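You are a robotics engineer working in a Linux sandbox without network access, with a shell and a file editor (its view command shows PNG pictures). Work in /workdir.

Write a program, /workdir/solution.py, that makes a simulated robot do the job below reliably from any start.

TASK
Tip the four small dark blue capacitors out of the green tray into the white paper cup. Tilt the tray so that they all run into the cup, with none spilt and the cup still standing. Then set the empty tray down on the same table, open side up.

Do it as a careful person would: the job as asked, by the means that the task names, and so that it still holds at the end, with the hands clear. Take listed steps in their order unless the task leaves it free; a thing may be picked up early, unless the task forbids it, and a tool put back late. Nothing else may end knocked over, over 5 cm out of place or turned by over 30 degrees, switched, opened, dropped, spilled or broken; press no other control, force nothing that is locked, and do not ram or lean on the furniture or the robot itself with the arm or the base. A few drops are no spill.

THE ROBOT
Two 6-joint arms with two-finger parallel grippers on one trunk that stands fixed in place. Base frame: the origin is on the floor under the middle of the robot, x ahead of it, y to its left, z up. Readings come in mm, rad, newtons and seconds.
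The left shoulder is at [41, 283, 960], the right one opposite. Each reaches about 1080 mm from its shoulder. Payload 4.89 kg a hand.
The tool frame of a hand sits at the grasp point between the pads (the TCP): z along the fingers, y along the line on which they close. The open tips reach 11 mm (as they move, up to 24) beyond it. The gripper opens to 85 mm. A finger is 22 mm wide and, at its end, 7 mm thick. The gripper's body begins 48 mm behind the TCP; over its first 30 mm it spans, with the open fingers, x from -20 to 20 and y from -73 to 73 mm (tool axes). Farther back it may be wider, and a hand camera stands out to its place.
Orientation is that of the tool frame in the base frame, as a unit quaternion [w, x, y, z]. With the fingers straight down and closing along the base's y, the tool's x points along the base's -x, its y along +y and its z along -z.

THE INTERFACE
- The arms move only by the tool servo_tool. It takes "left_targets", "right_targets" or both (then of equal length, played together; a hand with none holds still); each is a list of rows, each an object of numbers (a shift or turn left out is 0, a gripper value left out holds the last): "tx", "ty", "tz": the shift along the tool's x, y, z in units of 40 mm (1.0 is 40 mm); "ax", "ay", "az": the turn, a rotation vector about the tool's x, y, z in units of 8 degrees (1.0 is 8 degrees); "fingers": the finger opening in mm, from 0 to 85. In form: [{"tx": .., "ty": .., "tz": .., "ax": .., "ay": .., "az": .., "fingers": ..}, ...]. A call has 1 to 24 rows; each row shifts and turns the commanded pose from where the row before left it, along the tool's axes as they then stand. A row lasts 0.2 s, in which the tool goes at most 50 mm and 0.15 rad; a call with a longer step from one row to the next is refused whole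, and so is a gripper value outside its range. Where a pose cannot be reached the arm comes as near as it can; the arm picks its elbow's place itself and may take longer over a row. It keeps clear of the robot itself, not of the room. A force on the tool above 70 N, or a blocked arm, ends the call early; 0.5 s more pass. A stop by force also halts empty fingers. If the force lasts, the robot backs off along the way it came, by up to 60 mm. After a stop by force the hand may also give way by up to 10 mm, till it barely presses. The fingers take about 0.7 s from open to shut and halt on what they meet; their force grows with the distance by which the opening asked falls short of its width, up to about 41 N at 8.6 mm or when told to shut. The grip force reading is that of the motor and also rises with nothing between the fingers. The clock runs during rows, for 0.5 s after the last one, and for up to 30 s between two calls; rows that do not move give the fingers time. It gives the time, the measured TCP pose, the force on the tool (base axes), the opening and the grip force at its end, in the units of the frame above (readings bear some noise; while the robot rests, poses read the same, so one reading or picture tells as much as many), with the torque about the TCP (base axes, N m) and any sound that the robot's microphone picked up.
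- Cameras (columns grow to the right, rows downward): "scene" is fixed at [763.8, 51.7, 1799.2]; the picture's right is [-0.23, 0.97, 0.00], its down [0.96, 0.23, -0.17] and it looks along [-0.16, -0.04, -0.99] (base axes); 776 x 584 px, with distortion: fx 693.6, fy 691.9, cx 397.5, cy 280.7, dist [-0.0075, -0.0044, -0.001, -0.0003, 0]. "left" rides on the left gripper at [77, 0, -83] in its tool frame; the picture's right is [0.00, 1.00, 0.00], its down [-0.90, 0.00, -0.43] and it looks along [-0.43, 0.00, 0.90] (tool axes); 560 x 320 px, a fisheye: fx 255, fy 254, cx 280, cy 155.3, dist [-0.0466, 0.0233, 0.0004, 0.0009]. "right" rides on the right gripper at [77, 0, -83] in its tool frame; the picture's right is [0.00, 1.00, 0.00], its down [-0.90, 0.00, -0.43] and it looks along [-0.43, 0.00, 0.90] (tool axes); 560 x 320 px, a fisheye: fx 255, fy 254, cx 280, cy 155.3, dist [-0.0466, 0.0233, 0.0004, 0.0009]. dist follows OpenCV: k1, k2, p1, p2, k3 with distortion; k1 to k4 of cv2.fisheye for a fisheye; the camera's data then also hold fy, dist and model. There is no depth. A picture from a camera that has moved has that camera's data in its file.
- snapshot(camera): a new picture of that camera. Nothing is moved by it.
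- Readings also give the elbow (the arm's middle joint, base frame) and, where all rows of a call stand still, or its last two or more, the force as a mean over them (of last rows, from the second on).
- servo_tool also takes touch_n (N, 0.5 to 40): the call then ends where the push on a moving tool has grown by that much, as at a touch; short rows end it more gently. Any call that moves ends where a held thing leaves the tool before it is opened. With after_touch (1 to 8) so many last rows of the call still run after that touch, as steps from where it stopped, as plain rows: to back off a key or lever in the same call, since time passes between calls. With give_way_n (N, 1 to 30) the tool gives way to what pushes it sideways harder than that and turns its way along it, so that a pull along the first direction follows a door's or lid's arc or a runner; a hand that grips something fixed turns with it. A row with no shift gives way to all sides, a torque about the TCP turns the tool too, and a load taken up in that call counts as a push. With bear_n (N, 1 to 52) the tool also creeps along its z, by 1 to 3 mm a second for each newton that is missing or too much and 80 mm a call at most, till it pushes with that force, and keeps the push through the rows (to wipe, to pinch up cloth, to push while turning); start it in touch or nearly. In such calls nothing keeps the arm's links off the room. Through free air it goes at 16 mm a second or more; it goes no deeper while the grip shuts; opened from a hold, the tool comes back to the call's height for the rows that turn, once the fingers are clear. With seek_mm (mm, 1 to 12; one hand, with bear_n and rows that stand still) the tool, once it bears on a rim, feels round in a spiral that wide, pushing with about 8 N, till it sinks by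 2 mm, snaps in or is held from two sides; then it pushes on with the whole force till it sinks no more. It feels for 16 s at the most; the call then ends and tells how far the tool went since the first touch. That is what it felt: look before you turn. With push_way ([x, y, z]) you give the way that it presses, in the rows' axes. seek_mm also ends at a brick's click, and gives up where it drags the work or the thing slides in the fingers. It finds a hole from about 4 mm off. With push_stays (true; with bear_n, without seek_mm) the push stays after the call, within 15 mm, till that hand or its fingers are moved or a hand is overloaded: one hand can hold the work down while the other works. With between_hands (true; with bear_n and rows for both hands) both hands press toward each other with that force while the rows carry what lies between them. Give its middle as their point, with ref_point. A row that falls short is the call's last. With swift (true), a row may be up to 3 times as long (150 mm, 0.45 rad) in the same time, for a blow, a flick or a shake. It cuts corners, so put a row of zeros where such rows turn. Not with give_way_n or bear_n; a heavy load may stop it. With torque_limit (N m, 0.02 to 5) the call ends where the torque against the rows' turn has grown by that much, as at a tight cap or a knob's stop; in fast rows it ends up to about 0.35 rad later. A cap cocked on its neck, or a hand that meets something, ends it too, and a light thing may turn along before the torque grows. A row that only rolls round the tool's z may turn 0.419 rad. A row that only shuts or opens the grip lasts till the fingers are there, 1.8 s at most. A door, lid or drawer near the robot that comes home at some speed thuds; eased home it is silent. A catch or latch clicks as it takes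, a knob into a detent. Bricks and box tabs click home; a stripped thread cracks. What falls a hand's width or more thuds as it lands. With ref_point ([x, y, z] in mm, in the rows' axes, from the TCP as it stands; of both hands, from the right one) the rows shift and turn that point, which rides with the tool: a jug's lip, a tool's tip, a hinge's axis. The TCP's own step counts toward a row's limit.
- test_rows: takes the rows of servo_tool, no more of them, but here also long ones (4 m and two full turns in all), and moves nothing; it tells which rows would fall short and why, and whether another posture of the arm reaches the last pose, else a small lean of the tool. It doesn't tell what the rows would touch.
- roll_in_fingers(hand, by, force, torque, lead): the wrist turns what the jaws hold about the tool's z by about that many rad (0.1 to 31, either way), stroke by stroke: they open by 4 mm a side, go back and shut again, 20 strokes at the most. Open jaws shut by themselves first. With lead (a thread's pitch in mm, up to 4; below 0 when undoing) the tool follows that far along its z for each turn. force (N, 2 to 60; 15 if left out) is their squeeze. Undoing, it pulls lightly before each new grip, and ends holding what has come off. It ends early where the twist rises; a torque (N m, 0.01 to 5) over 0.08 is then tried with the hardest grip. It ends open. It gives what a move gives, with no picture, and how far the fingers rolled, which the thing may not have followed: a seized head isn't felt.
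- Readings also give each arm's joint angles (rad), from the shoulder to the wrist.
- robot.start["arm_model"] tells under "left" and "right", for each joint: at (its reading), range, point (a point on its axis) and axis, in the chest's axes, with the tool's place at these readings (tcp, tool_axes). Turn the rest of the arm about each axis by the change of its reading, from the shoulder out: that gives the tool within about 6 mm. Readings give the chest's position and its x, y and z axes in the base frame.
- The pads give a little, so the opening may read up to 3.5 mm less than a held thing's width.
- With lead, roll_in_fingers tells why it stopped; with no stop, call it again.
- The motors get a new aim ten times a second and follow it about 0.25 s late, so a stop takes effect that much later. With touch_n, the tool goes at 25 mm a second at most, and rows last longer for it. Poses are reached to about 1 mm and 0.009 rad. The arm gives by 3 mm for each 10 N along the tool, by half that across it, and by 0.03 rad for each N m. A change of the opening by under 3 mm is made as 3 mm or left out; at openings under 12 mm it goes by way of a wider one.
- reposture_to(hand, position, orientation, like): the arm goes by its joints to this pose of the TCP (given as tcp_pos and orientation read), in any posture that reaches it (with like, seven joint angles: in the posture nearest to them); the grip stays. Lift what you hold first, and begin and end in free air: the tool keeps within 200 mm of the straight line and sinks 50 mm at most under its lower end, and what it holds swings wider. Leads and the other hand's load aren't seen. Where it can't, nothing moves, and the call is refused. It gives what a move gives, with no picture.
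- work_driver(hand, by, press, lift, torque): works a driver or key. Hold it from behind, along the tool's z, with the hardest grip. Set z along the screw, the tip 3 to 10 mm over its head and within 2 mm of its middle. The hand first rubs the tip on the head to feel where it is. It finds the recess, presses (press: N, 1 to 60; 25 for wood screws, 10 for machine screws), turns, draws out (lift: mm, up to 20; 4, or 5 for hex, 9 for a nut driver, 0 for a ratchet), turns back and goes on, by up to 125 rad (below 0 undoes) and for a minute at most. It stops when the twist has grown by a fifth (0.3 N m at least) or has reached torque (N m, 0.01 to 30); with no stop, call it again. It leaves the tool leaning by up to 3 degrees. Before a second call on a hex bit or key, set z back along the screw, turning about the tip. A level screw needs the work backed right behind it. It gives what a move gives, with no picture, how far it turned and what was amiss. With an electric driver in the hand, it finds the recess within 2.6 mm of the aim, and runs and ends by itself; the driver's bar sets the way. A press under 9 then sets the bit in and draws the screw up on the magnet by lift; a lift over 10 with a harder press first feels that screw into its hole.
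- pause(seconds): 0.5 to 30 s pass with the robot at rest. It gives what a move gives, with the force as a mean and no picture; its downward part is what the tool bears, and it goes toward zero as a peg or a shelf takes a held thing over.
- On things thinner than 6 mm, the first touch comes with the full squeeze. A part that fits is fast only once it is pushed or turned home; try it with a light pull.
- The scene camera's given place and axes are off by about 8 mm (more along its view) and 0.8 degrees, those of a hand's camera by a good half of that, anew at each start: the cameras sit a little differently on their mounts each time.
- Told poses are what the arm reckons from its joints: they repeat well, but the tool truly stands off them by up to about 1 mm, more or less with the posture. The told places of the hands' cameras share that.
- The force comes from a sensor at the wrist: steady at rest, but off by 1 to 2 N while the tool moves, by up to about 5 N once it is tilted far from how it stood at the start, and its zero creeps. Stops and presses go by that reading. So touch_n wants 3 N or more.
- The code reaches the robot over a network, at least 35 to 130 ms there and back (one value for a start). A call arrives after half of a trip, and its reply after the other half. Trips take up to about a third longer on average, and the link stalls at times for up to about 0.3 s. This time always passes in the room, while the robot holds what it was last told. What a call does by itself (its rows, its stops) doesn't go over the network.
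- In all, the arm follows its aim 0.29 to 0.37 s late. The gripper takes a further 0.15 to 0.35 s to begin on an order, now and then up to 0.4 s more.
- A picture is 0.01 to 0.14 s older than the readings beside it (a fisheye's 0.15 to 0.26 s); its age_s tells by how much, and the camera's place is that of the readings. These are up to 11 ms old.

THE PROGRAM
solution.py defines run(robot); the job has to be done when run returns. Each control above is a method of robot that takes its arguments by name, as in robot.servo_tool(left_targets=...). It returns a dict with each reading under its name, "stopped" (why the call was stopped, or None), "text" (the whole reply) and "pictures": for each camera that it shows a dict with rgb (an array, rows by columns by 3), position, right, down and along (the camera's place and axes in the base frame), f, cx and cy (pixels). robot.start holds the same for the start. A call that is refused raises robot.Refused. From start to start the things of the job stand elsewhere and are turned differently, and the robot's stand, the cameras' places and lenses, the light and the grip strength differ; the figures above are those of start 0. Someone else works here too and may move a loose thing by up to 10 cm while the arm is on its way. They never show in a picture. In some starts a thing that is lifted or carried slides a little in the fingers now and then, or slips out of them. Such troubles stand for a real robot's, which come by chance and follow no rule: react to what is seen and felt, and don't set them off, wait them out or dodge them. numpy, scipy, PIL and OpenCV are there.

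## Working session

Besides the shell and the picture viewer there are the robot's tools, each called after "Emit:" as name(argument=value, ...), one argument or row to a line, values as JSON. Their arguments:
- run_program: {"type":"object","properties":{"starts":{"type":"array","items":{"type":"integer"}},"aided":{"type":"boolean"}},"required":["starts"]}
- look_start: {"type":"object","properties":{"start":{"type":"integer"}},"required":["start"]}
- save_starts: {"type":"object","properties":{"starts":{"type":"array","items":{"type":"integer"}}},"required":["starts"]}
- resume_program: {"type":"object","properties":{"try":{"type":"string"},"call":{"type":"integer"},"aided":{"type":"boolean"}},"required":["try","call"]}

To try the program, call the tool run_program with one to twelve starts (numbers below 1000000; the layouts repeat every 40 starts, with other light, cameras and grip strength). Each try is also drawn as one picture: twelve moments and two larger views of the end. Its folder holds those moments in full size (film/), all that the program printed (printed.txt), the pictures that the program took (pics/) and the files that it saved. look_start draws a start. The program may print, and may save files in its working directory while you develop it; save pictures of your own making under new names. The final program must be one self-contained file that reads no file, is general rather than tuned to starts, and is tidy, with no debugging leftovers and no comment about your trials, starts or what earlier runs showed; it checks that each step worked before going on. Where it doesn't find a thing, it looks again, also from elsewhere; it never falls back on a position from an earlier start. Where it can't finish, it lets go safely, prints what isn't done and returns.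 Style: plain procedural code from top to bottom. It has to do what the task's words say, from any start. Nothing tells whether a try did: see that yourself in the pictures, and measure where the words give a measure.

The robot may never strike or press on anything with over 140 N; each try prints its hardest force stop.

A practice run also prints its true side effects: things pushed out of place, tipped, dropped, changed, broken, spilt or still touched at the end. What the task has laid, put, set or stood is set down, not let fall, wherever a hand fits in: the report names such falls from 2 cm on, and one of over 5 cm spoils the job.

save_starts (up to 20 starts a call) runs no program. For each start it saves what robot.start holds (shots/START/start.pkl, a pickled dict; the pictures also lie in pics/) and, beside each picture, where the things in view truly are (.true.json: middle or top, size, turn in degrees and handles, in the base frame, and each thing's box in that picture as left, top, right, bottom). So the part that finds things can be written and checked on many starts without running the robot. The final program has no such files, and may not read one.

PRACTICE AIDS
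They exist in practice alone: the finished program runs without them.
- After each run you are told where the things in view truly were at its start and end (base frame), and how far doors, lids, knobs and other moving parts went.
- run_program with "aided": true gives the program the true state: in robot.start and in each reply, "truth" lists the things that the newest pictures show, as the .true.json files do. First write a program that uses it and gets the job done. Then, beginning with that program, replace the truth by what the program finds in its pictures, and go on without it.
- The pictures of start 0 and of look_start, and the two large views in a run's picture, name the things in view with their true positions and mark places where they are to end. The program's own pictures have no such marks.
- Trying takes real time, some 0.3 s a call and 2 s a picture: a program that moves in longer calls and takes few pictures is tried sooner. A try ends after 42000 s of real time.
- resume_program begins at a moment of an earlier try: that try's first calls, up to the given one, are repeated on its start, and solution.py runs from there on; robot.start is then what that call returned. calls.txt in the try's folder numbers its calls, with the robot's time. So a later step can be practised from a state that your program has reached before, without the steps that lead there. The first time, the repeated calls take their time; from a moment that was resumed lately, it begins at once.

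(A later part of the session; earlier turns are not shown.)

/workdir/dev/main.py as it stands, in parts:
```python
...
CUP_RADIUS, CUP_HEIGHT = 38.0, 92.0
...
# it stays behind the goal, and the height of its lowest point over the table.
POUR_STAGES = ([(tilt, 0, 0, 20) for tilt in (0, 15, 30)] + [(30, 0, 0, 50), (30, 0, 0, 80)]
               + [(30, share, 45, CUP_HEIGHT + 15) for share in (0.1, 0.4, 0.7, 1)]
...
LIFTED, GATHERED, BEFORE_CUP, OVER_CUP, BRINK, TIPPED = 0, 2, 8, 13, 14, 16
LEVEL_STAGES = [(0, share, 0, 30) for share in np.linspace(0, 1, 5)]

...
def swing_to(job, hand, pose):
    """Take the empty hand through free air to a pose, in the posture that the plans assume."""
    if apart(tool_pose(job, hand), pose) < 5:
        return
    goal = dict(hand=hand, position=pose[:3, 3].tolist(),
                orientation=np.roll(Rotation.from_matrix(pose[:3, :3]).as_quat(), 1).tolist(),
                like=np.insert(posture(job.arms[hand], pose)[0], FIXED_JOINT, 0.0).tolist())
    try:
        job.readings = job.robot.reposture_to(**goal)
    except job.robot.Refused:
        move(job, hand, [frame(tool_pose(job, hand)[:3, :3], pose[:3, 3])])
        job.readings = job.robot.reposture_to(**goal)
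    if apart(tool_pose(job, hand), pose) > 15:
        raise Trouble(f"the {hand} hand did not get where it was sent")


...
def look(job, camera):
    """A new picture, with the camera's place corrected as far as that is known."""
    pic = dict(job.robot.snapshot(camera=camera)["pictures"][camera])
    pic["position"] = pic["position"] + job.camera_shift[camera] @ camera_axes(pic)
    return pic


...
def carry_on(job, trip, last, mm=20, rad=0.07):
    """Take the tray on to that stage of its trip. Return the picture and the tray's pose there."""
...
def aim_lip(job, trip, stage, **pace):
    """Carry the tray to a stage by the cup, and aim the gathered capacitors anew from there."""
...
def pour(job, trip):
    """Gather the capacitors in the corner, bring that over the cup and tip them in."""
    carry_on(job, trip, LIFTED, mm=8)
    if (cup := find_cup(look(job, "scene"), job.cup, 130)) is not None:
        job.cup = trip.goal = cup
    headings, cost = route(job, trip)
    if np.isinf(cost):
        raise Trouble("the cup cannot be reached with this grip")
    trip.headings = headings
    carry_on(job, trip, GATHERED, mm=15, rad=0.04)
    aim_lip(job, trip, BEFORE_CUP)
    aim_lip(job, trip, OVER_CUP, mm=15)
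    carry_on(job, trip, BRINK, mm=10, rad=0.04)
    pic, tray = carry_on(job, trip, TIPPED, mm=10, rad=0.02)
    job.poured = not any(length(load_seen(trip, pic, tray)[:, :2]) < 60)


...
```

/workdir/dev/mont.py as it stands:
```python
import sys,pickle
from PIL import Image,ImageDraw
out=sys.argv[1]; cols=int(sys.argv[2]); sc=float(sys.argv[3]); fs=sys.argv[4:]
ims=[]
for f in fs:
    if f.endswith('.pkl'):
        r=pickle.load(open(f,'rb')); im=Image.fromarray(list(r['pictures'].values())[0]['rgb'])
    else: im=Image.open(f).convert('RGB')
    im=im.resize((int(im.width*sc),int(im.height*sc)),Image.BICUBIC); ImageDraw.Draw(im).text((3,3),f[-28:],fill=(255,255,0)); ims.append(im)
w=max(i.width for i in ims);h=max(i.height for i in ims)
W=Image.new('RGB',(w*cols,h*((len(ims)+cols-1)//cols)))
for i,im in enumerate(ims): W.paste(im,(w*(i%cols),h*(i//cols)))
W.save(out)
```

View /workdir/runs/020_start26/film.png

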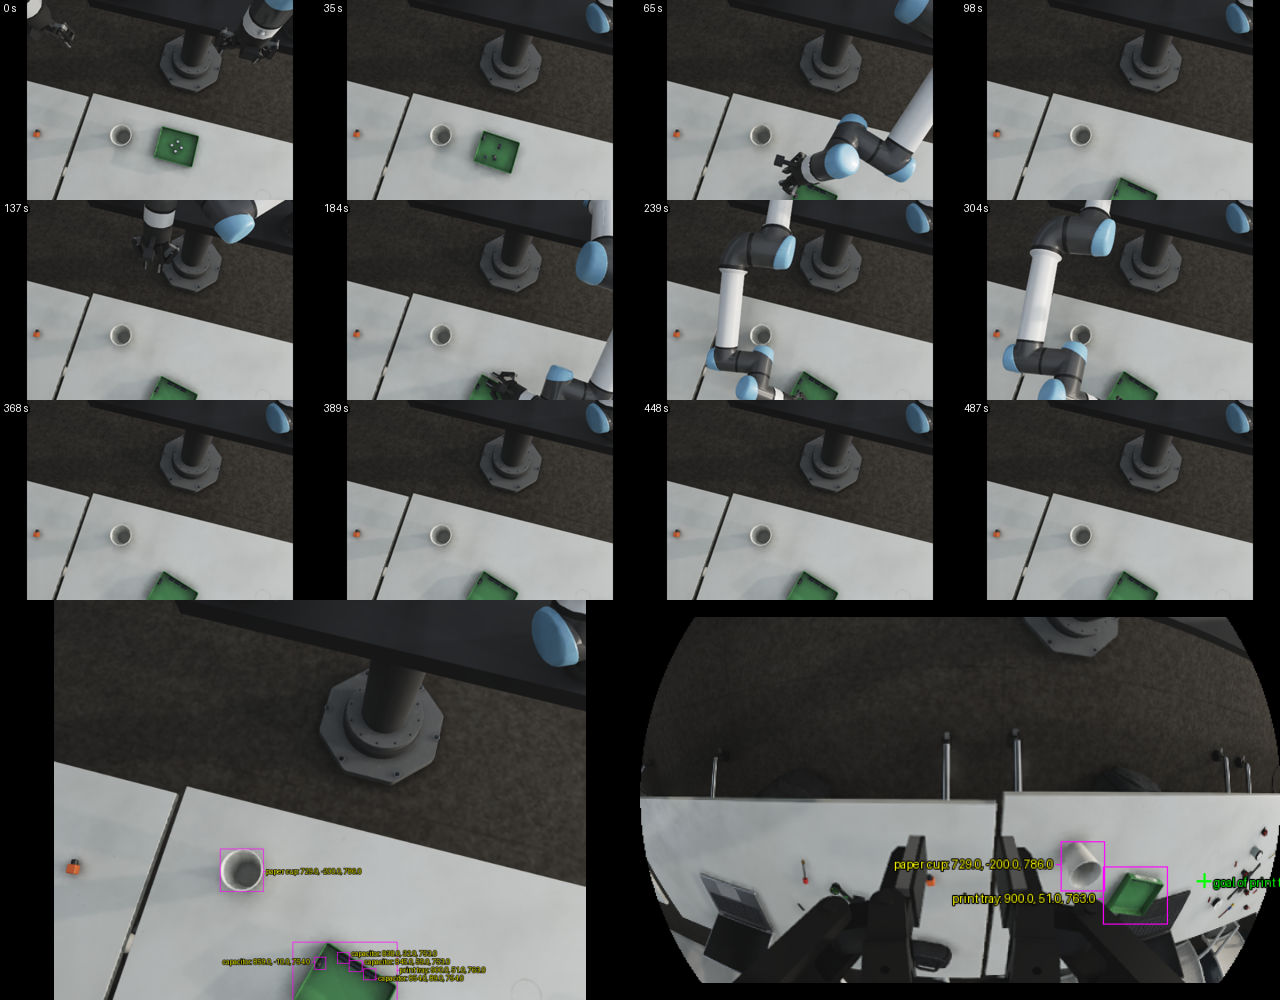

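View /workdir/runs/020_start25/film.png

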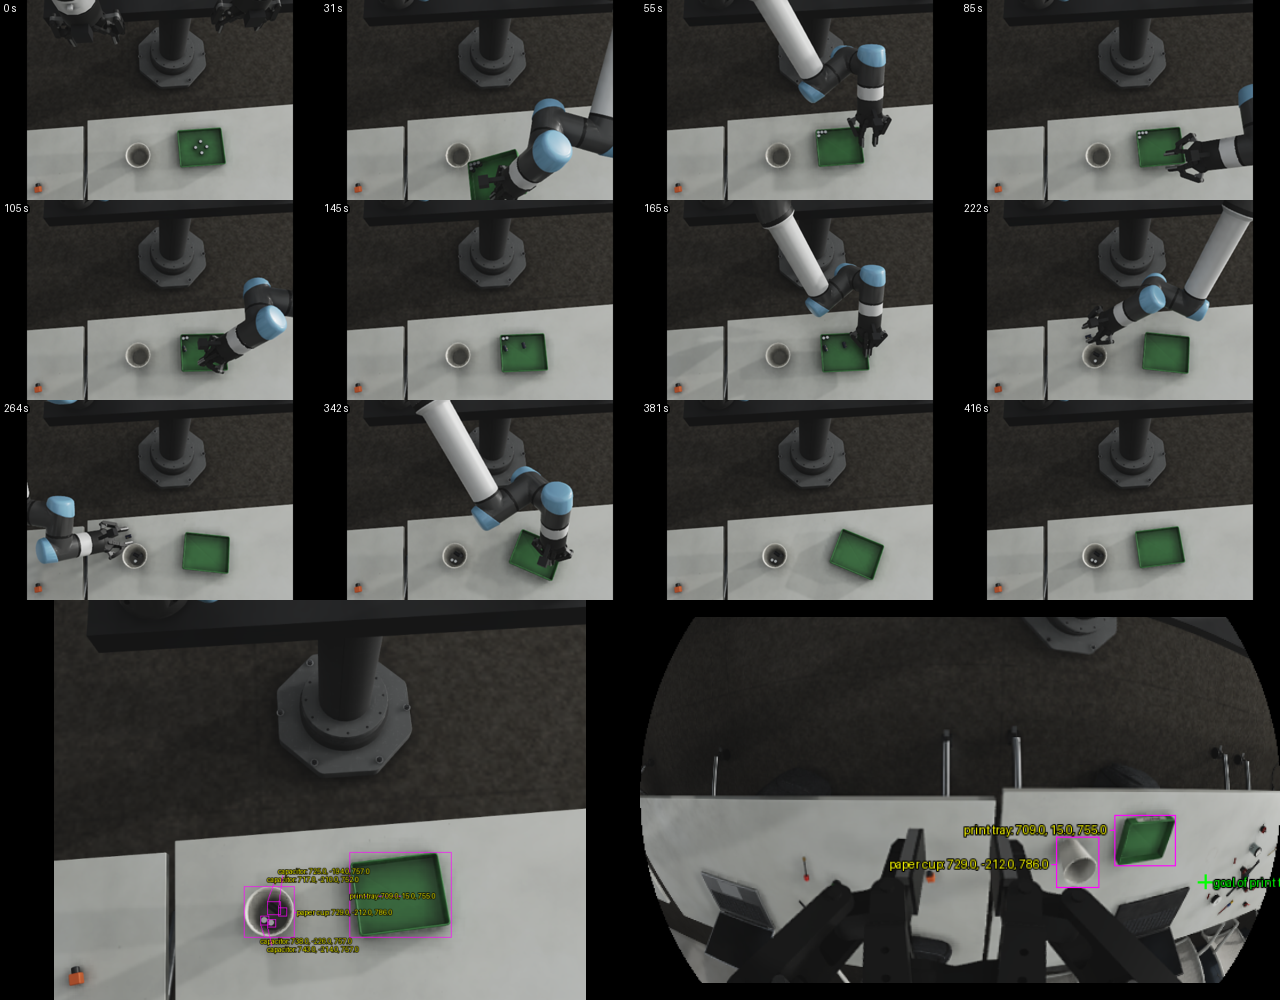

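```bash
cd /workdir && for s in 26 25; do head -90 runs/020_start$s/calls.txt | sed 's/servo_tool/sv/; s/snapshot/SNAP/; s/reposture_to/rep/' | tr '\n' ';' ; echo; ls runs/020_start$s/pics | grep png | sed 's/.png//' | tr '\n' ' '; echo; done
```

```text
1 2.0 s rep;2 3.2 s rep;3 3.3 s SNAP;4 8.3 s rep;5 10.6 s sv;6 10.6 s SNAP;7 12.4 s sv;8 12.4 s SNAP;9 15.3 s sv;10 17.8 s sv;11 18.9 s sv;12 20.4 s sv;13 20.4 s SNAP;14 22.0 s sv;15 22.0 s SNAP;16 22.1 s SNAP;17 25.1 s sv;18 26.1 s pause;19 27.2 s pause;20 29.3 s sv;21 31.5 s sv;22 35.0 s rep;23 35.0 s SNAP;24 39.8 s rep;25 41.5 s sv;26 41.5 s SNAP;27 43.2 s sv;28 43.3 s SNAP;29 46.2 s sv;30 48.6 s sv;31 49.7 s sv;32 51.2 s sv;33 51.2 s SNAP;34 52.8 s sv;35 52.8 s SNAP;36 52.9 s SNAP;37 56.7 s sv;38 56.8 s SNAP;39 59.7 s sv;40 60.7 s pause;41 61.8 s pause;42 63.6 s sv;43 64.9 s sv;44 68.5 s rep;45 68.6 s SNAP;46 72.1 s rep;47 72.1 s SNAP;48 78.4 s rep;49 80.0 s sv;50 80.1 s SNAP;51 81.8 s sv;52 81.9 s SNAP;53 84.8 s sv;54 86.8 s sv;55 87.9 s sv;56 89.4 s sv;57 91.8 s sv;58 94.7 s sv;59 97.7 s rep;60 97.7 s SNAP;61 101.2 s rep;62 101.3 s SNAP;63 103.0 s rep;64 103.0 s SNAP;65 104.7 s rep;66 104.7 s SNAP;67 110.3 s rep;68 112.0 s sv;69 112.0 s SNAP;70 113.8 s sv;71 114.0 s SNAP;72 116.9 s sv;73 119.0 s sv;74 120.0 s sv;75 121.6 s sv;76 124.2 s sv;77 127.1 s sv;78 130.1 s rep;79 130.2 s SNAP;80 133.7 s rep;81 133.7 s SNAP;82 135.4 s rep;83 135.5 s SNAP;84 137.1 s rep;85 137.2 s SNAP;86 142.7 s rep;87 144.4 s sv;88 144.4 s SNAP;89 146.2 s sv;90 146.2 s SNAP;
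000_left 000_right 000_scene 003_scene 007_left 009_left 015_left 017_left 018_scene 027_scene 031_left 033_left 039_left 041_left 042_scene 044_left 053_scene 055_left 059_left 061_left 072_scene 074_left 077_left 079_left 083_left 085_left 095_scene 097_left 099_left 102_left 106_left 108_left 118_scene 120_left 122_left 124_left 128_left 130_left 140_scene 142_left 144_left 146_left 150_left 152_left 161_scene 164_right 166_right 173_scene 176_right 178_right 185_scene 188_right 190_right 197_scene 200_right 202_right 209_scene 212_right 214_right 221_scene 224_right 226_right 233_scene 236_right 238_right 245_scene 248_right 250_right 257_scene 260_right 262_right 268_scene 271_right 273_right 279_scene 282_right 284_right 290_scene 293_right 295_right 301_scene 304_right 306_right 312_scene 
1 2.1 s rep;2 3.8 s rep;3 3.9 s SNAP;4 9.0 s rep;5 10.8 s sv;6 10.9 s SNAP;7 12.8 s sv;8 12.9 s SNAP;9 16.0 s sv;10 17.6 s sv;11 18.9 s sv;12 20.5 s sv;13 20.6 s SNAP;14 22.3 s sv;15 22.4 s SNAP;16 22.6 s SNAP;17 26.5 s sv;18 26.6 s SNAP;19 30.6 s sv;20 30.7 s SNAP;21 35.4 s sv;22 35.5 s SNAP;23 37.2 s sv;24 39.1 s sv;25 39.2 s SNAP;26 41.5 s sv;27 44.5 s sv;28 48.1 s rep;29 48.2 s SNAP;30 53.1 s rep;31 55.0 s sv;32 55.1 s SNAP;33 57.0 s sv;34 57.1 s SNAP;35 60.2 s sv;36 62.7 s sv;37 63.9 s sv;38 65.7 s sv;39 65.8 s SNAP;40 67.5 s sv;41 67.6 s SNAP;42 69.2 s sv;43 71.1 s sv;44 71.3 s SNAP;45 73.5 s sv;46 76.5 s sv;47 79.9 s rep;48 80.1 s SNAP;49 85.2 s rep;50 87.0 s sv;51 87.1 s SNAP;52 89.0 s sv;53 89.1 s SNAP;54 92.2 s sv;55 94.7 s sv;56 95.9 s sv;57 97.5 s sv;58 97.6 s SNAP;59 99.3 s sv;60 99.4 s SNAP;61 99.6 s SNAP;62 103.0 s sv;63 104.1 s pause;64 105.2 s pause;65 107.4 s sv;66 109.6 s sv;67 113.3 s rep;68 113.4 s SNAP;69 118.3 s rep;70 120.1 s sv;71 120.3 s SNAP;72 122.1 s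 sv;73 122.2 s SNAP;74 125.3 s sv;75 128.0 s sv;76 129.2 s sv;77 130.8 s sv;78 130.9 s SNAP;79 132.7 s sv;80 132.8 s SNAP;81 134.5 s sv;82 135.7 s pause;83 136.8 s pause;84 139.0 s sv;85 141.8 s sv;86 145.3 s rep;87 145.4 s SNAP;88 150.2 s rep;89 152.1 s sv;90 152.2 s SNAP;
000_left 000_right 000_scene 003_scene 007_left 009_left 015_left 018_left 019_scene 021_left 024_left 026_left 030_left 035_scene 039_right 041_right 048_right 050_right 054_right 059_scene 063_left 065_left 072_left 074_left 075_scene 084_scene 088_left 090_left 096_left 098_left 107_scene 110_right 113_right 119_right 121_right 122_scene 124_right 126_right 129_right 131_right 135_right 145_scene 148_left 155_scene 158_right 165_scene 168_right 182_scene 185_right 187_right 193_right 195_right 196_scene 198_right 200_right 202_right 205_right 208_right 217_scene 220_right 222_right 227_right 235_scene 238_left 240_left 245_left 247_left 250_left 253_left 257_scene 
```

```bash
cd /workdir/dev && R=../runs/020_start26/pics; python3 mont.py m.png 3 1 $R/017_left.png $R/041_left.png $R/044_left.png $R/055_left.png $R/059_left.png $R/061_left.png $R/152_left.png $R/166_right.png $R/306_right.png; cat slides.py; cat hack_drop.py
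```

```text
import sys,glob,re,numpy as np
n=0
for d in sorted(glob.glob('/workdir/runs/0*')):
    if d.split('/')[-1][:3]<sys.argv[1]: continue
    n+=1; prev=np.zeros(6); tilt=0; z=755; pt=0; pz=755; ev=[]; thud=''
    for l in open(d+'/log.txt').read().split('\n'):
        if 'calibrate' in l or ' pinch ' in l: prev=np.zeros(6); pt=0; pz=755
        if 'thud' in l: thud='T'
        m=re.match(r"\d+ snap (left|right) \[\('pri', \[(.*?)\], (.*?), (.*?)\)",l)
        if m: tilt=int(m.group(4)); z=float(m.group(2).split(',')[2])
        m=re.search(r'watch .*slide \[(.*?)\] \[(.*?)\]',l)
        if m:
            s=np.array((m.group(1)+' '+m.group(2)).split(),float); dl=s-prev
            if np.linalg.norm(dl[:3])>3.2 or abs(dl[4])>2.5: ev.append('%d>%d:%.0fmm/%.0f%s'%(pt,tilt,np.linalg.norm(dl[:3]),dl[4],thud))
            prev=s; pt=tilt; pz=z; thud=''
        if 'left the tool' in l: ev.append('DROP(%d,z%s)'%(pt,re.search(r't [\d.]+ \[.*?, .*?, (.*?)\]',l).group(1)[:3]))
    if ev: print(d.split('/')[-1],' '.join(ev))
print(n)

# ==== dev hack: topple the capacitors by dropping the tray once ====
_dropped = []
_pour = pour
def pour(job, trip):
    if not _dropped:
        _dropped.append(1)
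        carry_on(job, trip, LIFTED, mm=8)
        move(job, trip.hand, [raised(stage_poses(job, trip)[1], np.random.default_rng().uniform(0, 15)) @ trip.tool], mm=15, rad=0.1)
        move(job, trip.hand, [tool_pose(job, trip.hand)], fingers=OPENING)
        raise Trouble('dropped on purpose')
    _pour(job, trip)
```

View /workdir/dev/m.png

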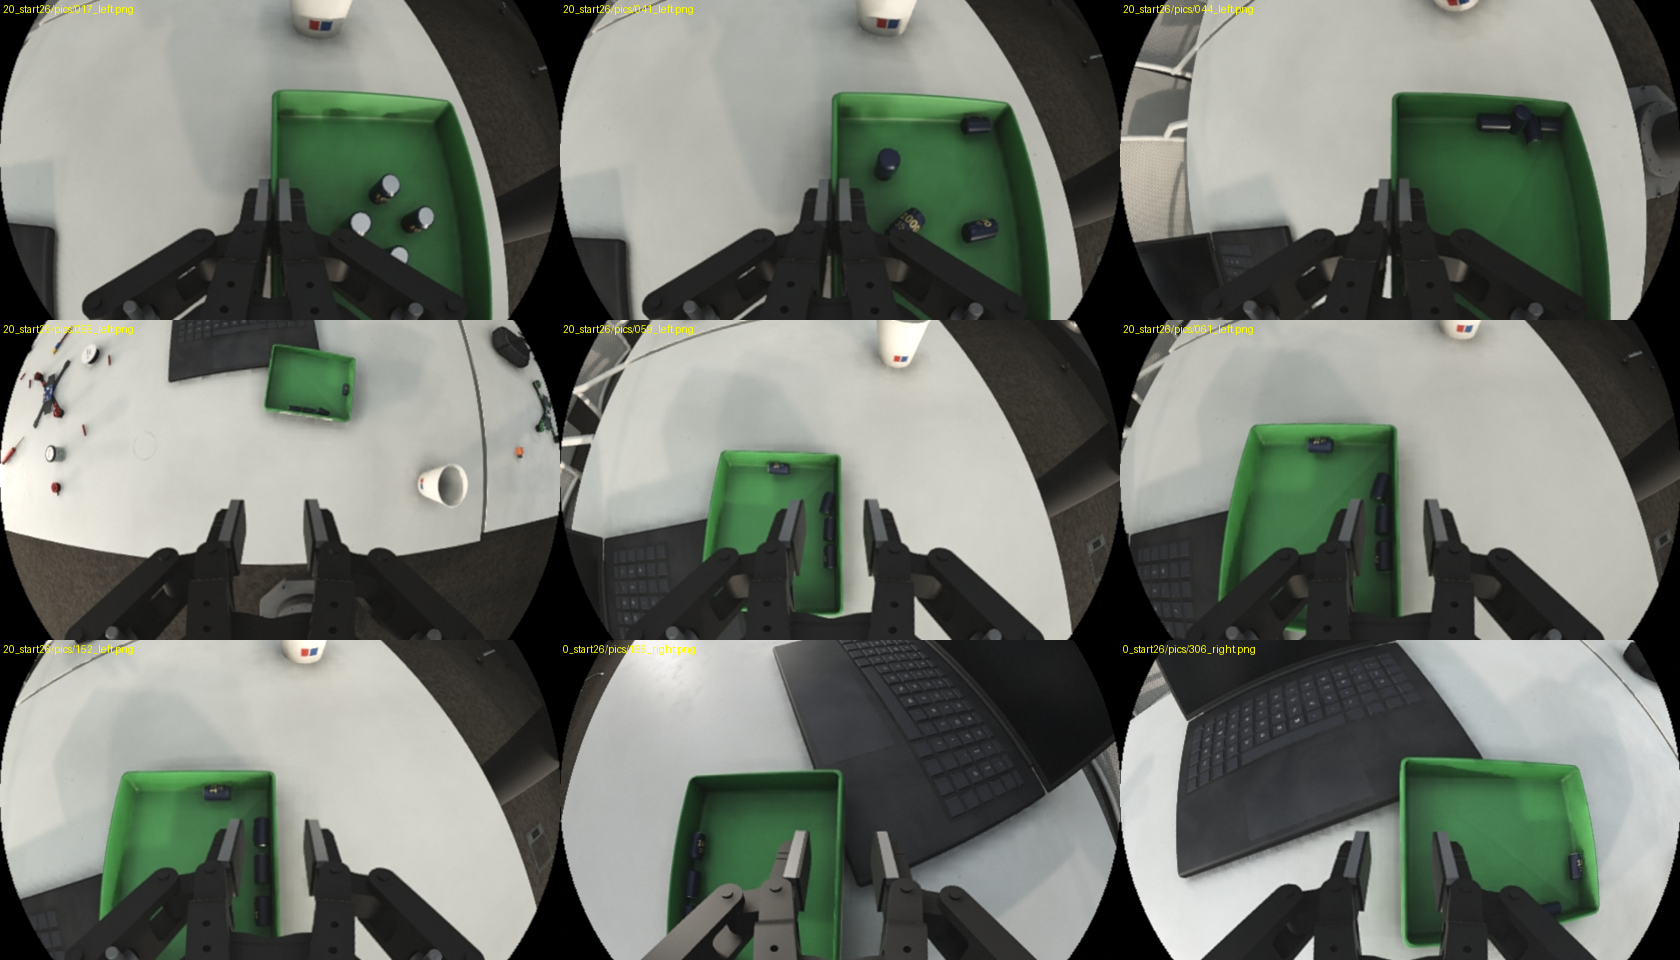

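```bash
cd /workdir/dev && sed -i "s|    n+=1; prev|    if not glob.glob(d+'/log.txt'): continue\n    n+=1; prev|" slides.py && python3 slides.py 005; cd .. ; cat dev/main.py dev/wrap.py > solution.py
```

```text
005_start17 70>78:4mm/-3
006_start0 100>122:4mm/-2T
006_start11 124>68:6mm/-3 68>1:4mm/-0
006_start13 70>79:5mm/-2 124>67:3mm/-4
006_start5 100>124:5mm/1T DROP(68,z828)
007_start1 0>0:19mm/-1 0>5:5mm/0 DROP(1,z832) DROP(124,z947) 0>4:24mm/0T
007_start10 100>123:5mm/-0T 70>0:20mm/0
007_start15 DROP(0,z816) 0>3:3mm/-3 80>98:8mm/-4T 125>68:2mm/-3
007_start5 DROP(1,z857) 124>69:7mm/-2
008_start1 DROP(0,z841) 0>0:19mm/-0 100>126:4mm/1T 126>29:4mm/-3
008_start40 30>78:6mm/-3
008_start46 DROP(0,z827) 0>28:6mm/-2 30>77:4mm/-4 DROP(1,z821) 30>78:4mm/-3 78>99:4mm/-2 126>27:4mm/-4
008_start48 30>77:5mm/-4 126>27:5mm/-4
009_start51 30>76:7mm/-6 80>99:4mm/-2 99>79:4mm/-2 126>28:3mm/-2
009_start52 0>28:5mm/-4 DROP(30,z868)
009_start54 80>98:5mm/-3
009_start55 80>98:6mm/-2 126>26:5mm/-5
009_start58 1>28:4mm/-3 100>125:6mm/-1T
009_start81 127>28:2mm/-3
009_start82 DROP(0,z841) DROP(1,z831) 0>32:2mm/3 32>32:2mm/3 32>80:10mm/0 80>33:4mm/4 DROP(0,z830) 125>27:4mm/-4
010_start54 DROP(0,z814) 30>28:4mm/-3
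010_start82 1>0:11mm/-0
011_start84 84>4:5mm/5 0>0:21mm/0 0>1:14mm/0 83>82:4mm/-2 30>82:4mm/-3 DROP(126,z826) 0>0:7mm/0
011_start87 31>83:3mm/-2 127>3:6mm/-3 84>98:2mm/-3 DROP(127,z933) DROP(0,z800)
012_start86 DROP(1,z820) 30>28:7mm/-3 28>79:7mm/-8 DROP(126,z830)
012_start88 126>8:8mm/-8
012_start91 0>1:19mm/0 30>82:3mm/-3 DROP(126,z832)
012_start93 126>0:21mm/0
013_start121 0>4:4mm/-4 126>4:9mm/-4
013_start122 30>34:9mm/5T 34>4:4mm/4
013_start95 DROP(0,z849) 0>2:5mm/-3 DROP(2,z818) 31>82:4mm/-3 82>99:3mm/-3
013_start96 0>29:3mm/-2 29>28:4mm/-3 DROP(126,z796) DROP(0,z799)
013_start97 126>0:20mm/-0
013_start98 30>26:7mm/-6 26>81:2mm/-4 DROP(126,z863)
014_start126 30>29:5mm/-2 126>3:4mm/-3
014_start128 0>3:3mm/-3 29>29:3mm/-2 126>5:4mm/-4
014_start129 DROP(0,z818) 0>28:4mm/-3 DROP(126,z925) DROP(1,z799)
014_start130 DROP(126,z893)
015_start133 0>0:2mm/-3 0>0:3mm/-4 DROP(0,z918)
015_start136 0>0:3mm/-2 0>0:4mm/-3
015_start137 0>0:4mm/-4 DROP(0,z921) DROP(0,z800) 0>0:22mm/0 0>0:22mm/0 0>0:3mm/-0T 0>0:10mm/-7
015_start160 0>0:19mm/1 DROP(0,z858) 0>0:4mm/0 0>0:2mm/-3
015_start86 0>0:4mm/-3 0>0:4mm/-0T 0>0:3mm/-1
016_start167 0>0:2mm/-3 0>0:8mm/-0T 0>0:9mm/-6
016_start168 DROP(0,z858) 0>0:6mm/1T
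019_start204 0>0:19mm/-0 0>0:4mm/-3 0>0:9mm/-0T 0>0:6mm/-2 0>0:8mm/0
100
```

Emit:
run_program(
  starts=[25,26],
  aided=true,
)

```text
start 25: the program ran to its end; ended at 101 s after 56 calls; force stops 0; side effects: none; picture: runs/021_start25/film.png
truly, at the start (base frame, mm): print tray middle [710.0, 20.0, 755.0], turned -90.0 degrees; paper cup middle [729.0, -201.0, 786.0], turned 177.0 degrees; capacitor middle [710.0, 0.0, 755.0], turned 180.0 degrees; capacitor middle [710.0, 40.0, 755.0], turned 180.0 degrees; capacitor middle [730.0, 20.0, 755.0], turned 180.0 degrees; capacitor middle [690.0, 20.0, 755.0], turned 180.0 degrees; third wall-side table top top [945.0, 434.0, 740.0], turned -89.0 degrees
truly, at the end (base frame, mm): print tray middle [709.0, 18.0, 755.0], turned -90.0 degrees; paper cup middle [729.0, -203.0, 786.0], turned 177.0 degrees; capacitor middle [741.0, -199.0, 752.0], turned -139.0 degrees; capacitor middle [721.0, -195.0, 752.0], turned -145.0 degrees; capacitor middle [738.0, -217.0, 757.0], turned 159.0 degrees; capacitor middle [721.0, -214.0, 757.0], turned 51.0 degrees; third wall-side table top top [945.0, 434.0, 740.0], turned -89.0 degrees
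Putting the tray down: the tray has slid too far in the fingers.
Done.

start 26: the program ran to its end; ended at 159 s after 91 calls; force stops 0; side effects: none; picture: runs/021_start26/film.png
truly, at the start (base frame, mm): print tray middle [710.0, 20.0, 755.0], turned -90.0 degrees; paper cup middle [729.0, -200.0, 786.0], turned 177.0 degrees; capacitor middle [710.0, 0.0, 755.0], turned -180.0 degrees; capacitor middle [710.0, 40.0, 755.0], turned -180.0 degrees; capacitor middle [730.0, 20.0, 755.0], turned -180.0 degrees; capacitor middle [690.0, 20.0, 755.0], turned -180.0 degrees; third wall-side table top top [945.0, 434.0, 740.0], turned -89.0 degrees
truly, at the end (base frame, mm): print tray middle [735.0, 27.0, 755.0], turned -94.0 degrees; paper cup middle [734.0, -212.0, 786.0], turned -177.0 degrees; capacitor middle [737.0, -206.0, 752.0], turned 78.0 degrees; capacitor middle [726.0, -221.0, 752.0], turned -105.0 degrees; capacitor middle [720.0, -201.0, 759.0], turned -91.0 degrees; capacitor middle [749.0, -221.0, 757.0], turned -116.0 degrees; third wall-side table top top [945.0, 434.0, 740.0], turned -89.0 degrees
Looking again: the tray has left the fingers.
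Looking again: the tray has left the fingers.
Not done: capacitors were spilt, and only those in sight were picked up.
```

```bash
cd /workdir && cp dev/main.py solution.py && cut -c1-230 runs/021_start26/log.txt | grep -v "^[0-9]* repos" | head -110; grep -m2 " w [23]\.[0-9] " runs/021_start25/log.txt | cut -c1-150; grep watch runs/021_start25/log.txt
```

```text
3 snap scene [('pri', [710.0, 20.0, 755.0], -90.0, 0), ('pap', [729.0, -200.0, 786.0], 177.0, 0)] [[710, 0, 755], [710, 40, 755], [730, 20, 755], [690, 20, 755]]
    find_tray [701.9  12.4 751.5] [-0. -0. 90.]
    find_cup [ 720.7 -204.4  843.5]
    survey load 407 strays []
    plan_trip ('left', True, np.float64(0.4), array([ 0. , 63.5, 30. ]), array([ -90.,  -90.,  -90.,  -90.,  -90.,  -90.,  -82.,  -82.,  -82.,  -82.,  -90.,  -97., -105., -112., -112., -112., -112.]))
5 servo left 5 t 10.0 [764.6, 12.2, 891.8] F [1.5, 1.6, 0.1] w 32.3 0.0  
6 snap left [('pri', [710.0, 20.0, 755.0], -90.0, 0), ('pap', [729.0, -200.0, 786.0], 177.0, 0)] 
7 servo left 5 t 11.8 [777.6, 19.0, 821.4] F [1.6, 1.6, -0.1] w 32.3 0.0  
8 snap left [('pri', [710.0, 20.0, 755.0], -90.0, 0), ('pap', [729.0, -200.0, 786.0], 177.0, 0)] 
    approach [713.2  17.6 740.5] [  0.    0.  -89.6]
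9 servo left 11 t 14.8 [777.0, 17.9, 780.6] F [1.4, 2.3, -0.2] w 32.3 0.1  
10 servo left 22 t 17.3 [777.2, 18.2, 767.0] F [1.4, 1.7, 0.8] w 32.3 0.0  stopped in row 10 (left hand): the force on the tool changed by as much as was asked; the commanded pose now l
11 servo left 2 t 18.4 [777.0, 18.1, 769.3] F [1.7, 1.8, -0.2] w 32.3 0.1  
12 servo left 4 t 19.9 [776.2, 17.6, 769.4] F [1.4, 1.2, -0.5] w 2.9 36.7  
13 snap left [('pri', [713.0, 20.0, 755.0], -90.0, 0), ('pap', [729.0, -200.0, 786.0], 177.0, 0)] 
    calibrate table 739.5 scene [ 2.1 15.1  8.3] shift [ 2.9  0.  -7.3] pinch [-0.4 63.5 30. ]
14 servo left 4 t 21.4 [777.3, 18.6, 789.7] F [0.7, 1.9, -1.8] w 2.9 36.5  
15 snap left [('pri', [714.0, 22.0, 776.0], -91.0, 0), ('pap', [729.0, -200.0, 786.0], 177.0, 0)] 
    watch centre [713.6  18.5 775.1] slide [ 0.1  0.2 -0.5] [-0.2  0.2 -0.2]
16 snap scene [('pri', [714.0, 22.0, 776.0], -91.0, 0), ('pap', [729.0, -200.0, 786.0], 177.0, 0)] [[713, 2, 776], [714, 42, 775], [734, 21, 775], [694, 22, 776]]
    find_cup [ 732.  -199.5  831.5]
17 servo left 15 t 25.1 [767.4, 9.4, 853.8] F [0.4, 2.0, -0.5] w 0.0 33.5  stopped in row 14 (left hand): the held thing left the tool; the commanded pose is now the measured one
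18 pause right 0 t 26.2 [400.0, -480.4, 1200.3] F [0.4, 0.4, -0.2] w 85.1 0.0  
19 pause right 0 t 27.2 [400.0, -480.4, 1200.2] F [0.4, 0.3, -0.1] w 85.1 0.1  
20 servo left 4 t 29.3 [767.6, 9.4, 853.8] F [0.9, 1.9, -0.2] w 31.9 0.0  
21 servo left 7 t 31.4 [767.5, 9.5, 949.5] F [1.5, 1.5, -1.0] w 31.9 0.0  
PRINT Looking again: the tray has left the fingers.
23 snap scene [('pri', [733.0, 27.0, 755.0], -94.0, 0), ('pap', [729.0, -200.0, 786.0], 177.0, 0)] [[701, -41, 751], [592, 144, 747], [721, 11, 755], [727, -21, 751]]
    find_tray [736.3  24.  740.6] [-0.   0.  86.4]
    find_cup [ 732.  -199.3  831.5]
    survey load 430 strays [[597.0, 139.0]]
    plan_pick ('left', np.float64(0.4), '[597.1 139.3 768.4] [ 113.4 -113.4   25.1]')
25 servo left 5 t 40.7 [597.1, 138.7, 878.5] F [0.0, 1.3, 0.1] w 75.7 0.0  
26 snap left [('pri', [733.0, 27.0, 755.0], -94.0, 0), ('pap', [729.0, -200.0, 786.0], 177.0, 0)] 
27 servo left 4 t 42.2 [592.9, 142.3, 878.3] F [0.9, 0.8, 0.6] w 44.4 0.0  
28 servo left 22 t 47.3 [592.3, 142.0, 778.6] F [0.5, 0.7, -0.1] w 44.4 0.0  
29 servo left 22 t 49.8 [593.1, 142.2, 764.5] F [0.6, 0.7, 0.6] w 44.4 0.4  stopped in row 10 (left hand): the force on the tool changed by as much as was asked; the commanded pose now l
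30 servo left 2 t 50.8 [593.1, 142.0, 766.4] F [0.7, 0.7, -0.1] w 44.4 0.0  
31 servo left 4 t 53.0 [593.0, 142.1, 767.7] F [0.1, 0.3, 0.1] w 12.8 31.3  
32 servo left 14 t 56.4 [757.8, 43.0, 816.8] F [0.4, 0.9, -0.1] w 12.8 41.7  
33 servo left 9 t 58.9 [757.9, 43.0, 780.4] F [0.4, 1.0, -0.1] w 12.8 41.3  
34 servo left 21 t 60.9 [757.5, 43.2, 772.2] F [0.5, 0.8, 1.4] w 12.8 41.9  stopped in row 7 (left hand): the force on the tool changed by as much as was asked; the commanded pose now li
35 servo left 4 t 62.8 [757.5, 43.2, 772.2] F [0.6, 0.9, 0.4] w 25.3 0.1  
36 servo left 11 t 65.7 [758.3, 43.5, 949.4] F [0.5, 0.4, -0.2] w 25.3 0.0  
38 snap scene [('pri', [733.0, 27.0, 755.0], -94.0, 0), ('pap', [729.0, -200.0, 786.0], 177.0, 0)] [[701, -41, 751], [755, 46, 751], [721, 11, 755], [727, -21, 751]]
    find_tray [736.4  23.9 740.9] [ 0.   0.  86.3]
    find_cup [ 731.8 -199.2  831.5]
    survey load 608 strays []
    plan_trip ('left', True, np.float64(0.5), array([ 0. , 63.5, 30. ]), array([ -94.,  -94.,  -94.,  -94.,  -94.,  -94.,  -86.,  -86.,  -86.,  -86.,  -86.,  -94., -101., -109., -109., -109., -109.]))
40 servo left 5 t 75.7 [800.5, 20.0, 880.1] F [1.4, 1.7, -0.3] w 32.3 0.1  
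41 snap left [('pri', [733.0, 27.0, 755.0], -94.0, 0), ('pap', [729.0, -200.0, 786.0], 177.0, 0)] 
42 servo left 5 t 77.4 [797.0, 19.9, 819.2] F [1.3, 1.9, -0.2] w 32.3 0.0  
43 snap left [('pri', [733.0, 27.0, 755.0], -94.0, 0), ('pap', [729.0, -200.0, 786.0], 177.0, 0)] 
    approach [733.2  23.8 739.5] [ -0.   -0.  -93.2]
44 servo left 10 t 80.2 [796.3, 20.2, 779.9] F [0.6, 1.8, 0.0] w 32.3 0.1  
45 servo left 22 t 82.6 [796.3, 20.2, 767.4] F [1.1, 2.3, 0.5] w 32.3 0.4  stopped in row 9 (left hand): the force on the tool changed by as much as was asked; the commanded pose now li
46 servo left 2 t 83.7 [795.9, 20.3, 769.2] F [1.3, 2.4, -0.5] w 32.3 0.0  
47 servo left 4 t 85.2 [797.3, 20.5, 770.4] F [1.4, 2.0, -0.2] w 2.9 37.4  
48 snap left [('pri', [734.0, 26.0, 755.0], -94.0, 0), ('pap', [729.0, -200.0, 786.0], 177.0, 0)] 
    calibrate table 739.5 scene [ 2.7 12.3 10.2] shift [ 2.6  0.  -8.1] pinch [-0.6 63.5 30. ]
49 servo left 4 t 86.8 [797.4, 20.2, 789.4] F [1.3, 1.7, -2.2] w 2.9 36.8  
50 snap left [('pri', [734.0, 26.0, 774.0], -94.0, 0), ('pap', [729.0, -200.0, 786.0], 177.0, 0)] 
    watch centre [734.2  23.8 775. ] slide [ 0.4 -0.2 -0.6] [-0.3  0.1 -0.1]
51 snap scene [('pri', [734.0, 26.0, 774.0], -94.0, 0), ('pap', [729.0, -200.0, 786.0], 177.0, 0)] [[701, -41, 770], [755, 45, 770], [722, 10, 775], [727, -21, 770]]
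    find_cup [ 728.5 -199.3  831.5]
52 servo left 15 t 88.6 [793.3, 17.9, 815.8] F [1.6, 1.7, -0.5] w 0.0 31.0  stopped in row 6 (left hand): the held thing left the tool; the commanded pose is now the measured one
53 pause right 0 t 89.6 [400.0, -480.4, 1200.3] F [-0.6, -0.1, -0.9] w 85.1 0.0  
54 pause right 0 t 90.7 [400.0, -480.4, 1200.2] F [-0.6, 0.1, -0.9] w 85.1 0.0  
55 servo left 4 t 92.7 [793.3, 17.8, 815.8] F [1.3, 1.8, -0.8] w 31.9 0.0  
56 servo left 9 t 95.2 [793.0, 17.9, 949.6] F [1.1, 1.8, -0.8] w 31.9 0.0  
PRINT Looking again: the tray has left the fingers.
58 snap scene [('pri', [735.0, 26.0, 755.0], -94.0, 0), ('pap', [729.0, -200.0, 786.0], 177.0, 0)] [[698, -43, 750], [681, 45, 750], [735, 21, 751], [713, 4, 751]]
    find_tray [735.2  22.8 739.1] [ 0.   0.  86.1]
    find_cup [ 728.8 -199.3  831.5]
    survey load 755 strays []
    plan_trip ('right', True, np.float64(0.5), array([ 0. , 78.5, 30. ]), array([ -4., -11., -19., -19., -19., -19., -26., -34., -34., -41., -49., -56., -64., -71., -71., -71., -71.]))
60 servo right 5 t 104.9 [740.7, 100.6, 879.3] F [-3.1, 0.2, 0.3] w 31.9 0.1  
61 snap right [('pri', [735.0, 26.0, 755.0], -94.0, 0), ('pap', [729.0, -200.0, 786.0], 177.0, 0)] 
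62 servo right 5 t 106.7 [737.2, 106.2, 819.7] F [-3.2, -0.1, 0.1] w 31.9 0.0  
63 snap right [('pri', [735.0, 26.0, 755.0], -94.0, 0), ('pap', [729.0, -200.0, 786.0], 177.0, 0)] 
    approach [730.9  27.  739.5] [ 0.   0.  -4.5]
64 servo right 11 t 109.7 [736.7, 104.7, 779.1] F [-3.6, 0.0, 0.6] w 31.9 0.0  
65 servo right 21 t 112.1 [737.1, 104.7, 767.2] F [-3.0, -0.5, 0.6] w 31.9 0.2  stopped in row 9 (right hand): the force on the tool changed by as much as was asked; the commanded pose now l
66 servo right 2 t 113.1 [736.8, 104.7, 769.5] F [-3.5, -0.4, -0.2] w 31.9 0.0  
67 servo right 4 t 114.6 [737.8, 105.7, 769.5] F [-2.7, -0.8, 0.0] w 2.9 36.9  
68 snap right [('pri', [736.0, 27.0, 755.0], -94.0, 0), ('pap', [729.0, -200.0, 786.0], 177.0, 0)] 
    calibrate table 739.5 scene [ 7.9  9.1 10.4] shift [ 0.9  0.  -5.5] pinch [ 0.  78.5 30. ]
69 servo right 4 t 116.2 [735.8, 105.2, 789.7] F [-3.2, -0.2, -2.0] w 2.9 36.6  
70 snap right [('pri', [734.0, 26.0, 775.0], -94.0, 0), ('pap', [729.0, -200.0, 786.0], 177.0, 0)] 
    watch centre [730.3  26.5 774.8] slide [-0.5  0.4 -0.3] [-0.1  0.2 -0.3]
71 snap scene [('pri', [734.0, 26.0, 775.0], -94.0, 0), ('pap', [729.0, -200.0, 786.0], 177.0, 0)] [[698, -28, 771], [681, 45, 771], [735, 20, 771], [712, 4, 771]]
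    find_cup [ 724.2 -195.2  831.5]
72 servo right 17 t 120.6 [762.8, 88.3, 863.6] F [-2.7, -0.4, -2.1] w 2.9 36.6  
73 snap right [('pri', [735.0, 26.0, 822.0], -113.0, 29), ('pap', [729.0, -200.0, 786.0], 177.0, 0)] 
    watch centre [731.   27.1 822.5] slide [-0.4  0.4  0.2] [-0.1  0.3 -0.2]
74 servo right 13 t 124.0 [755.5, -4.7, 950.5] F [-2.8, 0.3, -0.8] w 2.9 37.0  
75 snap right [('pri', [712.0, -57.0, 909.0], -128.0, 30), ('pap', [729.0, -200.0, 786.0], 177.0, 0)] 
    watch centre [708.4 -55.3 909.2] slide [-0.9  0.5  0.5] [-0.   0.5 -0.1]
    find_cup [ 723.4 -192.5  831.5]
    load_seen (1228, array([-25.2,  19. , -16. ]))
76 servo right 21 t 129.1 [798.5, -192.9, 1001.4] F [-3.0, 0.1, -1.2] w 2.9 36.8  
77 snap right [('pri', [756.0, -162.0, 941.0], 159.0, 84), ('pap', [729.0, -200.0, 786.0], 177.0, 0)] 
    watch centre [ 753.2 -159.3  942.8] slide [-1.2  1.2  0.7] [0.4 0.5 0. ]
    find_cup [ 724.7 -194.8  831.5]
    load_seen (1350, array([-25.6,  18.5, -16. ]))
78 servo right 9 t 131.8 [781.2, -235.1, 997.3] F [-3.6, -0.3, -0.6] w 2.9 37.2  
79 snap right [('pri', [746.0, -189.0, 941.0], 143.0, 100), ('pap', [729.0, -200.0, 786.0], 177.0, 0)] 
    watch centre [ 743.1 -187.2  944.1] slide [-0.8  1.1  0.5] [ 0.2  0.5 -0.2]
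80 servo right 24 t 137.4 [751.0, -293.6, 969.6] F [-3.2, -0.8, 0.2] w 2.9 36.4  
81 snap right [('pri', [726.0, -229.0, 930.0], 122.0, 125), ('pap', [734.0, -212.0, 786.0], -177.0, 0)] 
12 servo left 4 t 20.6 [772.2, 18.2, 769.3] F [1.4, -1.9, -0.3] w 2.8 31.5  
14 servo left 4 t 22.4 [772.0, 15.1, 790.6] F [1.4, -2.6, -0.4] w 2.8 31.2  
    watch centre [708.3  17.7 753.6] slide [-1.   0.3 21.9] [-0.4 -0.  -0.1]
    watch centre [708.5  17.7 753.6] slide [-1.   0.2 21.8] [-0.4  0.  -0. ]
    watch centre [706.8  18.9 774.8] slide [ 0.3  0.3 -0.1] [-0.  -0.3 -0.1]
    watch centre [706.5  18.  823. ] slide [ 0.3  0.3 -0.3] [-0.2 -0.3 -0.1]
    watch centre [702.2 -57.3 909.4] slide [ 0.   0.6 -0. ] [-0.2 -0.1 -0.2]
    watch centre [ 750.  -159.4  943.1] slide [-0.1  0.6 -0.7] [ 0.  -0.5 -0.1]
    watch centre [ 740.7 -188.4  944. ] slide [-0.3  0.5 -1.1] [-0.1 -0.5 -0.1]
    watch centre [ 722.7 -229.8  932.1] slide [-0.4  0.7 -0.7] [-0.  -0.2 -0.1]
    watch centre [706.1  19.3 774.5] slide [0.5 0.1 0. ] [-0.2 -0.4 -0.1]
    watch centre [707.2  18.8 754.9] slide [ 0.6 -0.3 -1. ] [-0.4 -0.4 -0.2]
```

```bash
cd /workdir/dev && R=../runs/020_start25/pics; sed -n 100,135p ../runs/020_start25/calls.txt | sed 's/servo_tool/sv/; s/snapshot/SNAP/; s/reposture_to/rep/' | tr '\n' ';'; python3 mont.py m.png 3 1 $R/121_right.png $R/124_right.png $R/126_right.png $R/129_right.png $R/131_right.png $R/135_right.png
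```

```text
100 164.7 s SNAP;101 169.1 s sv;102 169.2 s SNAP;103 172.7 s sv;104 172.9 s SNAP;105 178.1 s sv;106 178.2 s SNAP;107 181.0 s sv;108 181.1 s SNAP;109 186.8 s sv;110 187.8 s sv;111 187.9 s SNAP;112 193.7 s sv;113 198.1 s sv;114 199.3 s pause;115 200.4 s pause;116 202.6 s sv;117 205.4 s sv;118 208.7 s rep;119 208.8 s SNAP;120 214.1 s rep;121 215.9 s sv;122 216.0 s SNAP;123 217.7 s sv;124 221.6 s sv;125 223.2 s sv;126 225.8 s sv;127 230.3 s rep;128 230.4 s SNAP;129 234.2 s rep;130 236.0 s sv;131 236.2 s SNAP;132 237.8 s sv;133 241.7 s sv;134 243.3 s sv;135 245.9 s sv;
```

View /workdir/dev/m.png

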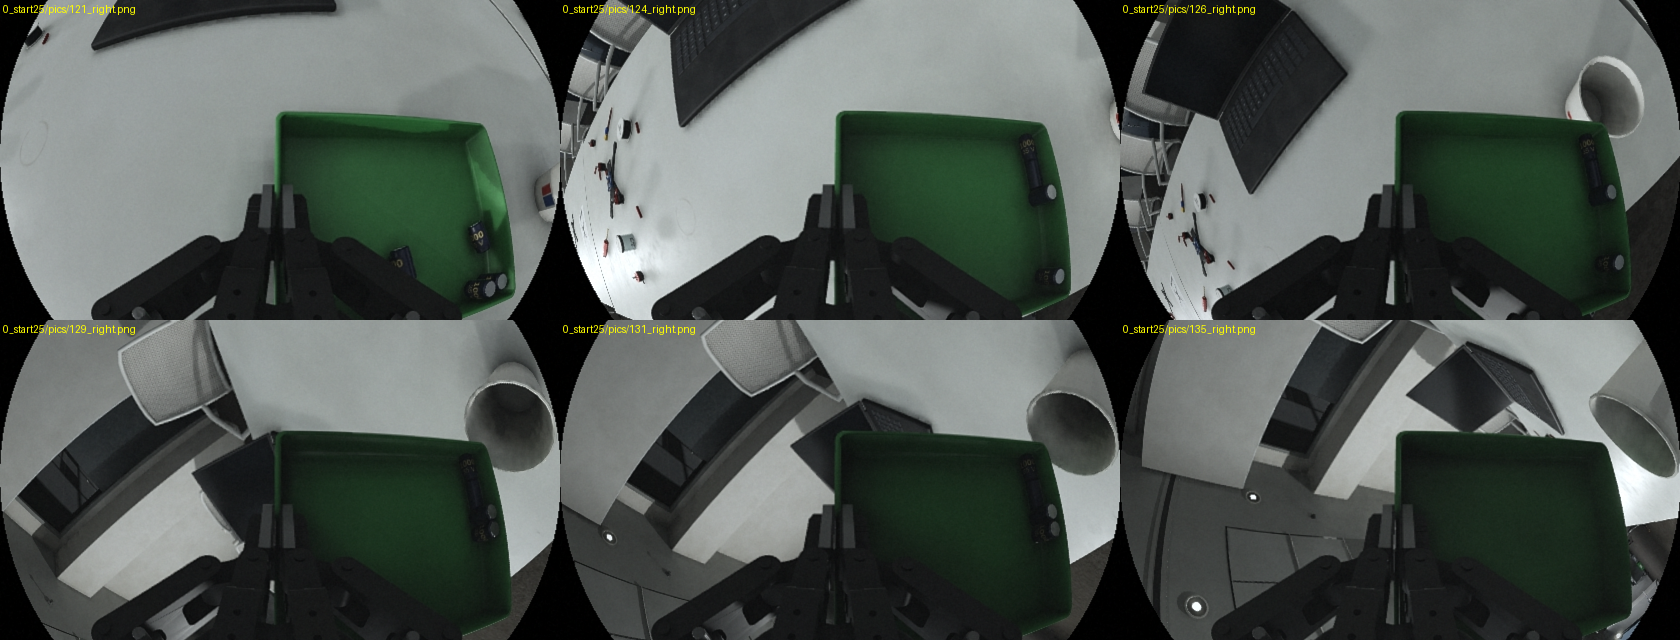

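```bash
cd /workdir/dev && cp main.py main_v1.py && python3 - <<'E'
s=open('main.py').read()
old=s[s.index('POUR_STAGES = ('):s.index('LEVEL_STAGES =')]
new='''POUR_STAGES = ([(0, 0, 0, height) for height in (20, 50, 80)]
               + [(0, share, 45, CUP_HEIGHT + 15) for share in (0.1, 0.4, 0.7, 1)]
               + [(tilt, 1, 45, CUP_HEIGHT + 15) for tilt in (15, 30)]
               + [(tilt, 1, 18, CUP_HEIGHT + 11) for tilt in (36, 48, 60, 72, 84, 100, 113, 126)])
LIFTED, BESIDE_CUP, GATHERED, OVER_CUP, BRINK, TIPPED = 0, 6, 8, 13, 14, 16
'''
s=s.replace(old,new)
s=s.replace('''    carry_on(job, trip, GATHERED, mm=15, rad=0.04)
    aim_lip(job, trip, BEFORE_CUP)
''','''    carry_on(job, trip, BESIDE_CUP)
    aim_lip(job, trip, GATHERED, mm=15, rad=0.04)
''')
open('main.py','w').write(s)
E
cat layout.py; python3 layout.py; python3 -c "import mujoco" ; python3 -c "import pybullet"; nproc
```

```text
import sys,glob,pickle,numpy as np
np.set_printoptions(suppress=True,linewidth=220,precision=0)
for d in sys.argv[1:]:
    for f in sorted(glob.glob(d+'/p*.pkl')):
        r=pickle.load(open(f,'rb')); T=r.get('truth',[])
        g=lambda n:[t for t in T if t['name']==n]
        if g('print tray') and g('paper cup') and 92<g('print tray')[0]['tilt']<108 and 'scene' not in f:
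            c=np.array(g('paper cup')[0]['centre']); t=np.array(g('print tray')[0]['centre'])
            h=list(r['pictures'])[0]; p=np.array(r['readings'][h+'_tcp_pos'])
            P=np.array([k['centre'] for k in g('capacitor')])-c
            print(f.split('/',1)[1][-24:],[tuple(int(v) for v in (q[0],q[1],q[2]-46)) for q in P],[int(k['tilt']) for k in g('capacitor')])
2Traceback (most recent call last):
  File "<string>", line 1, in <module>
    import pybullet
ModuleNotFoundError: No module named 'pybullet'
```

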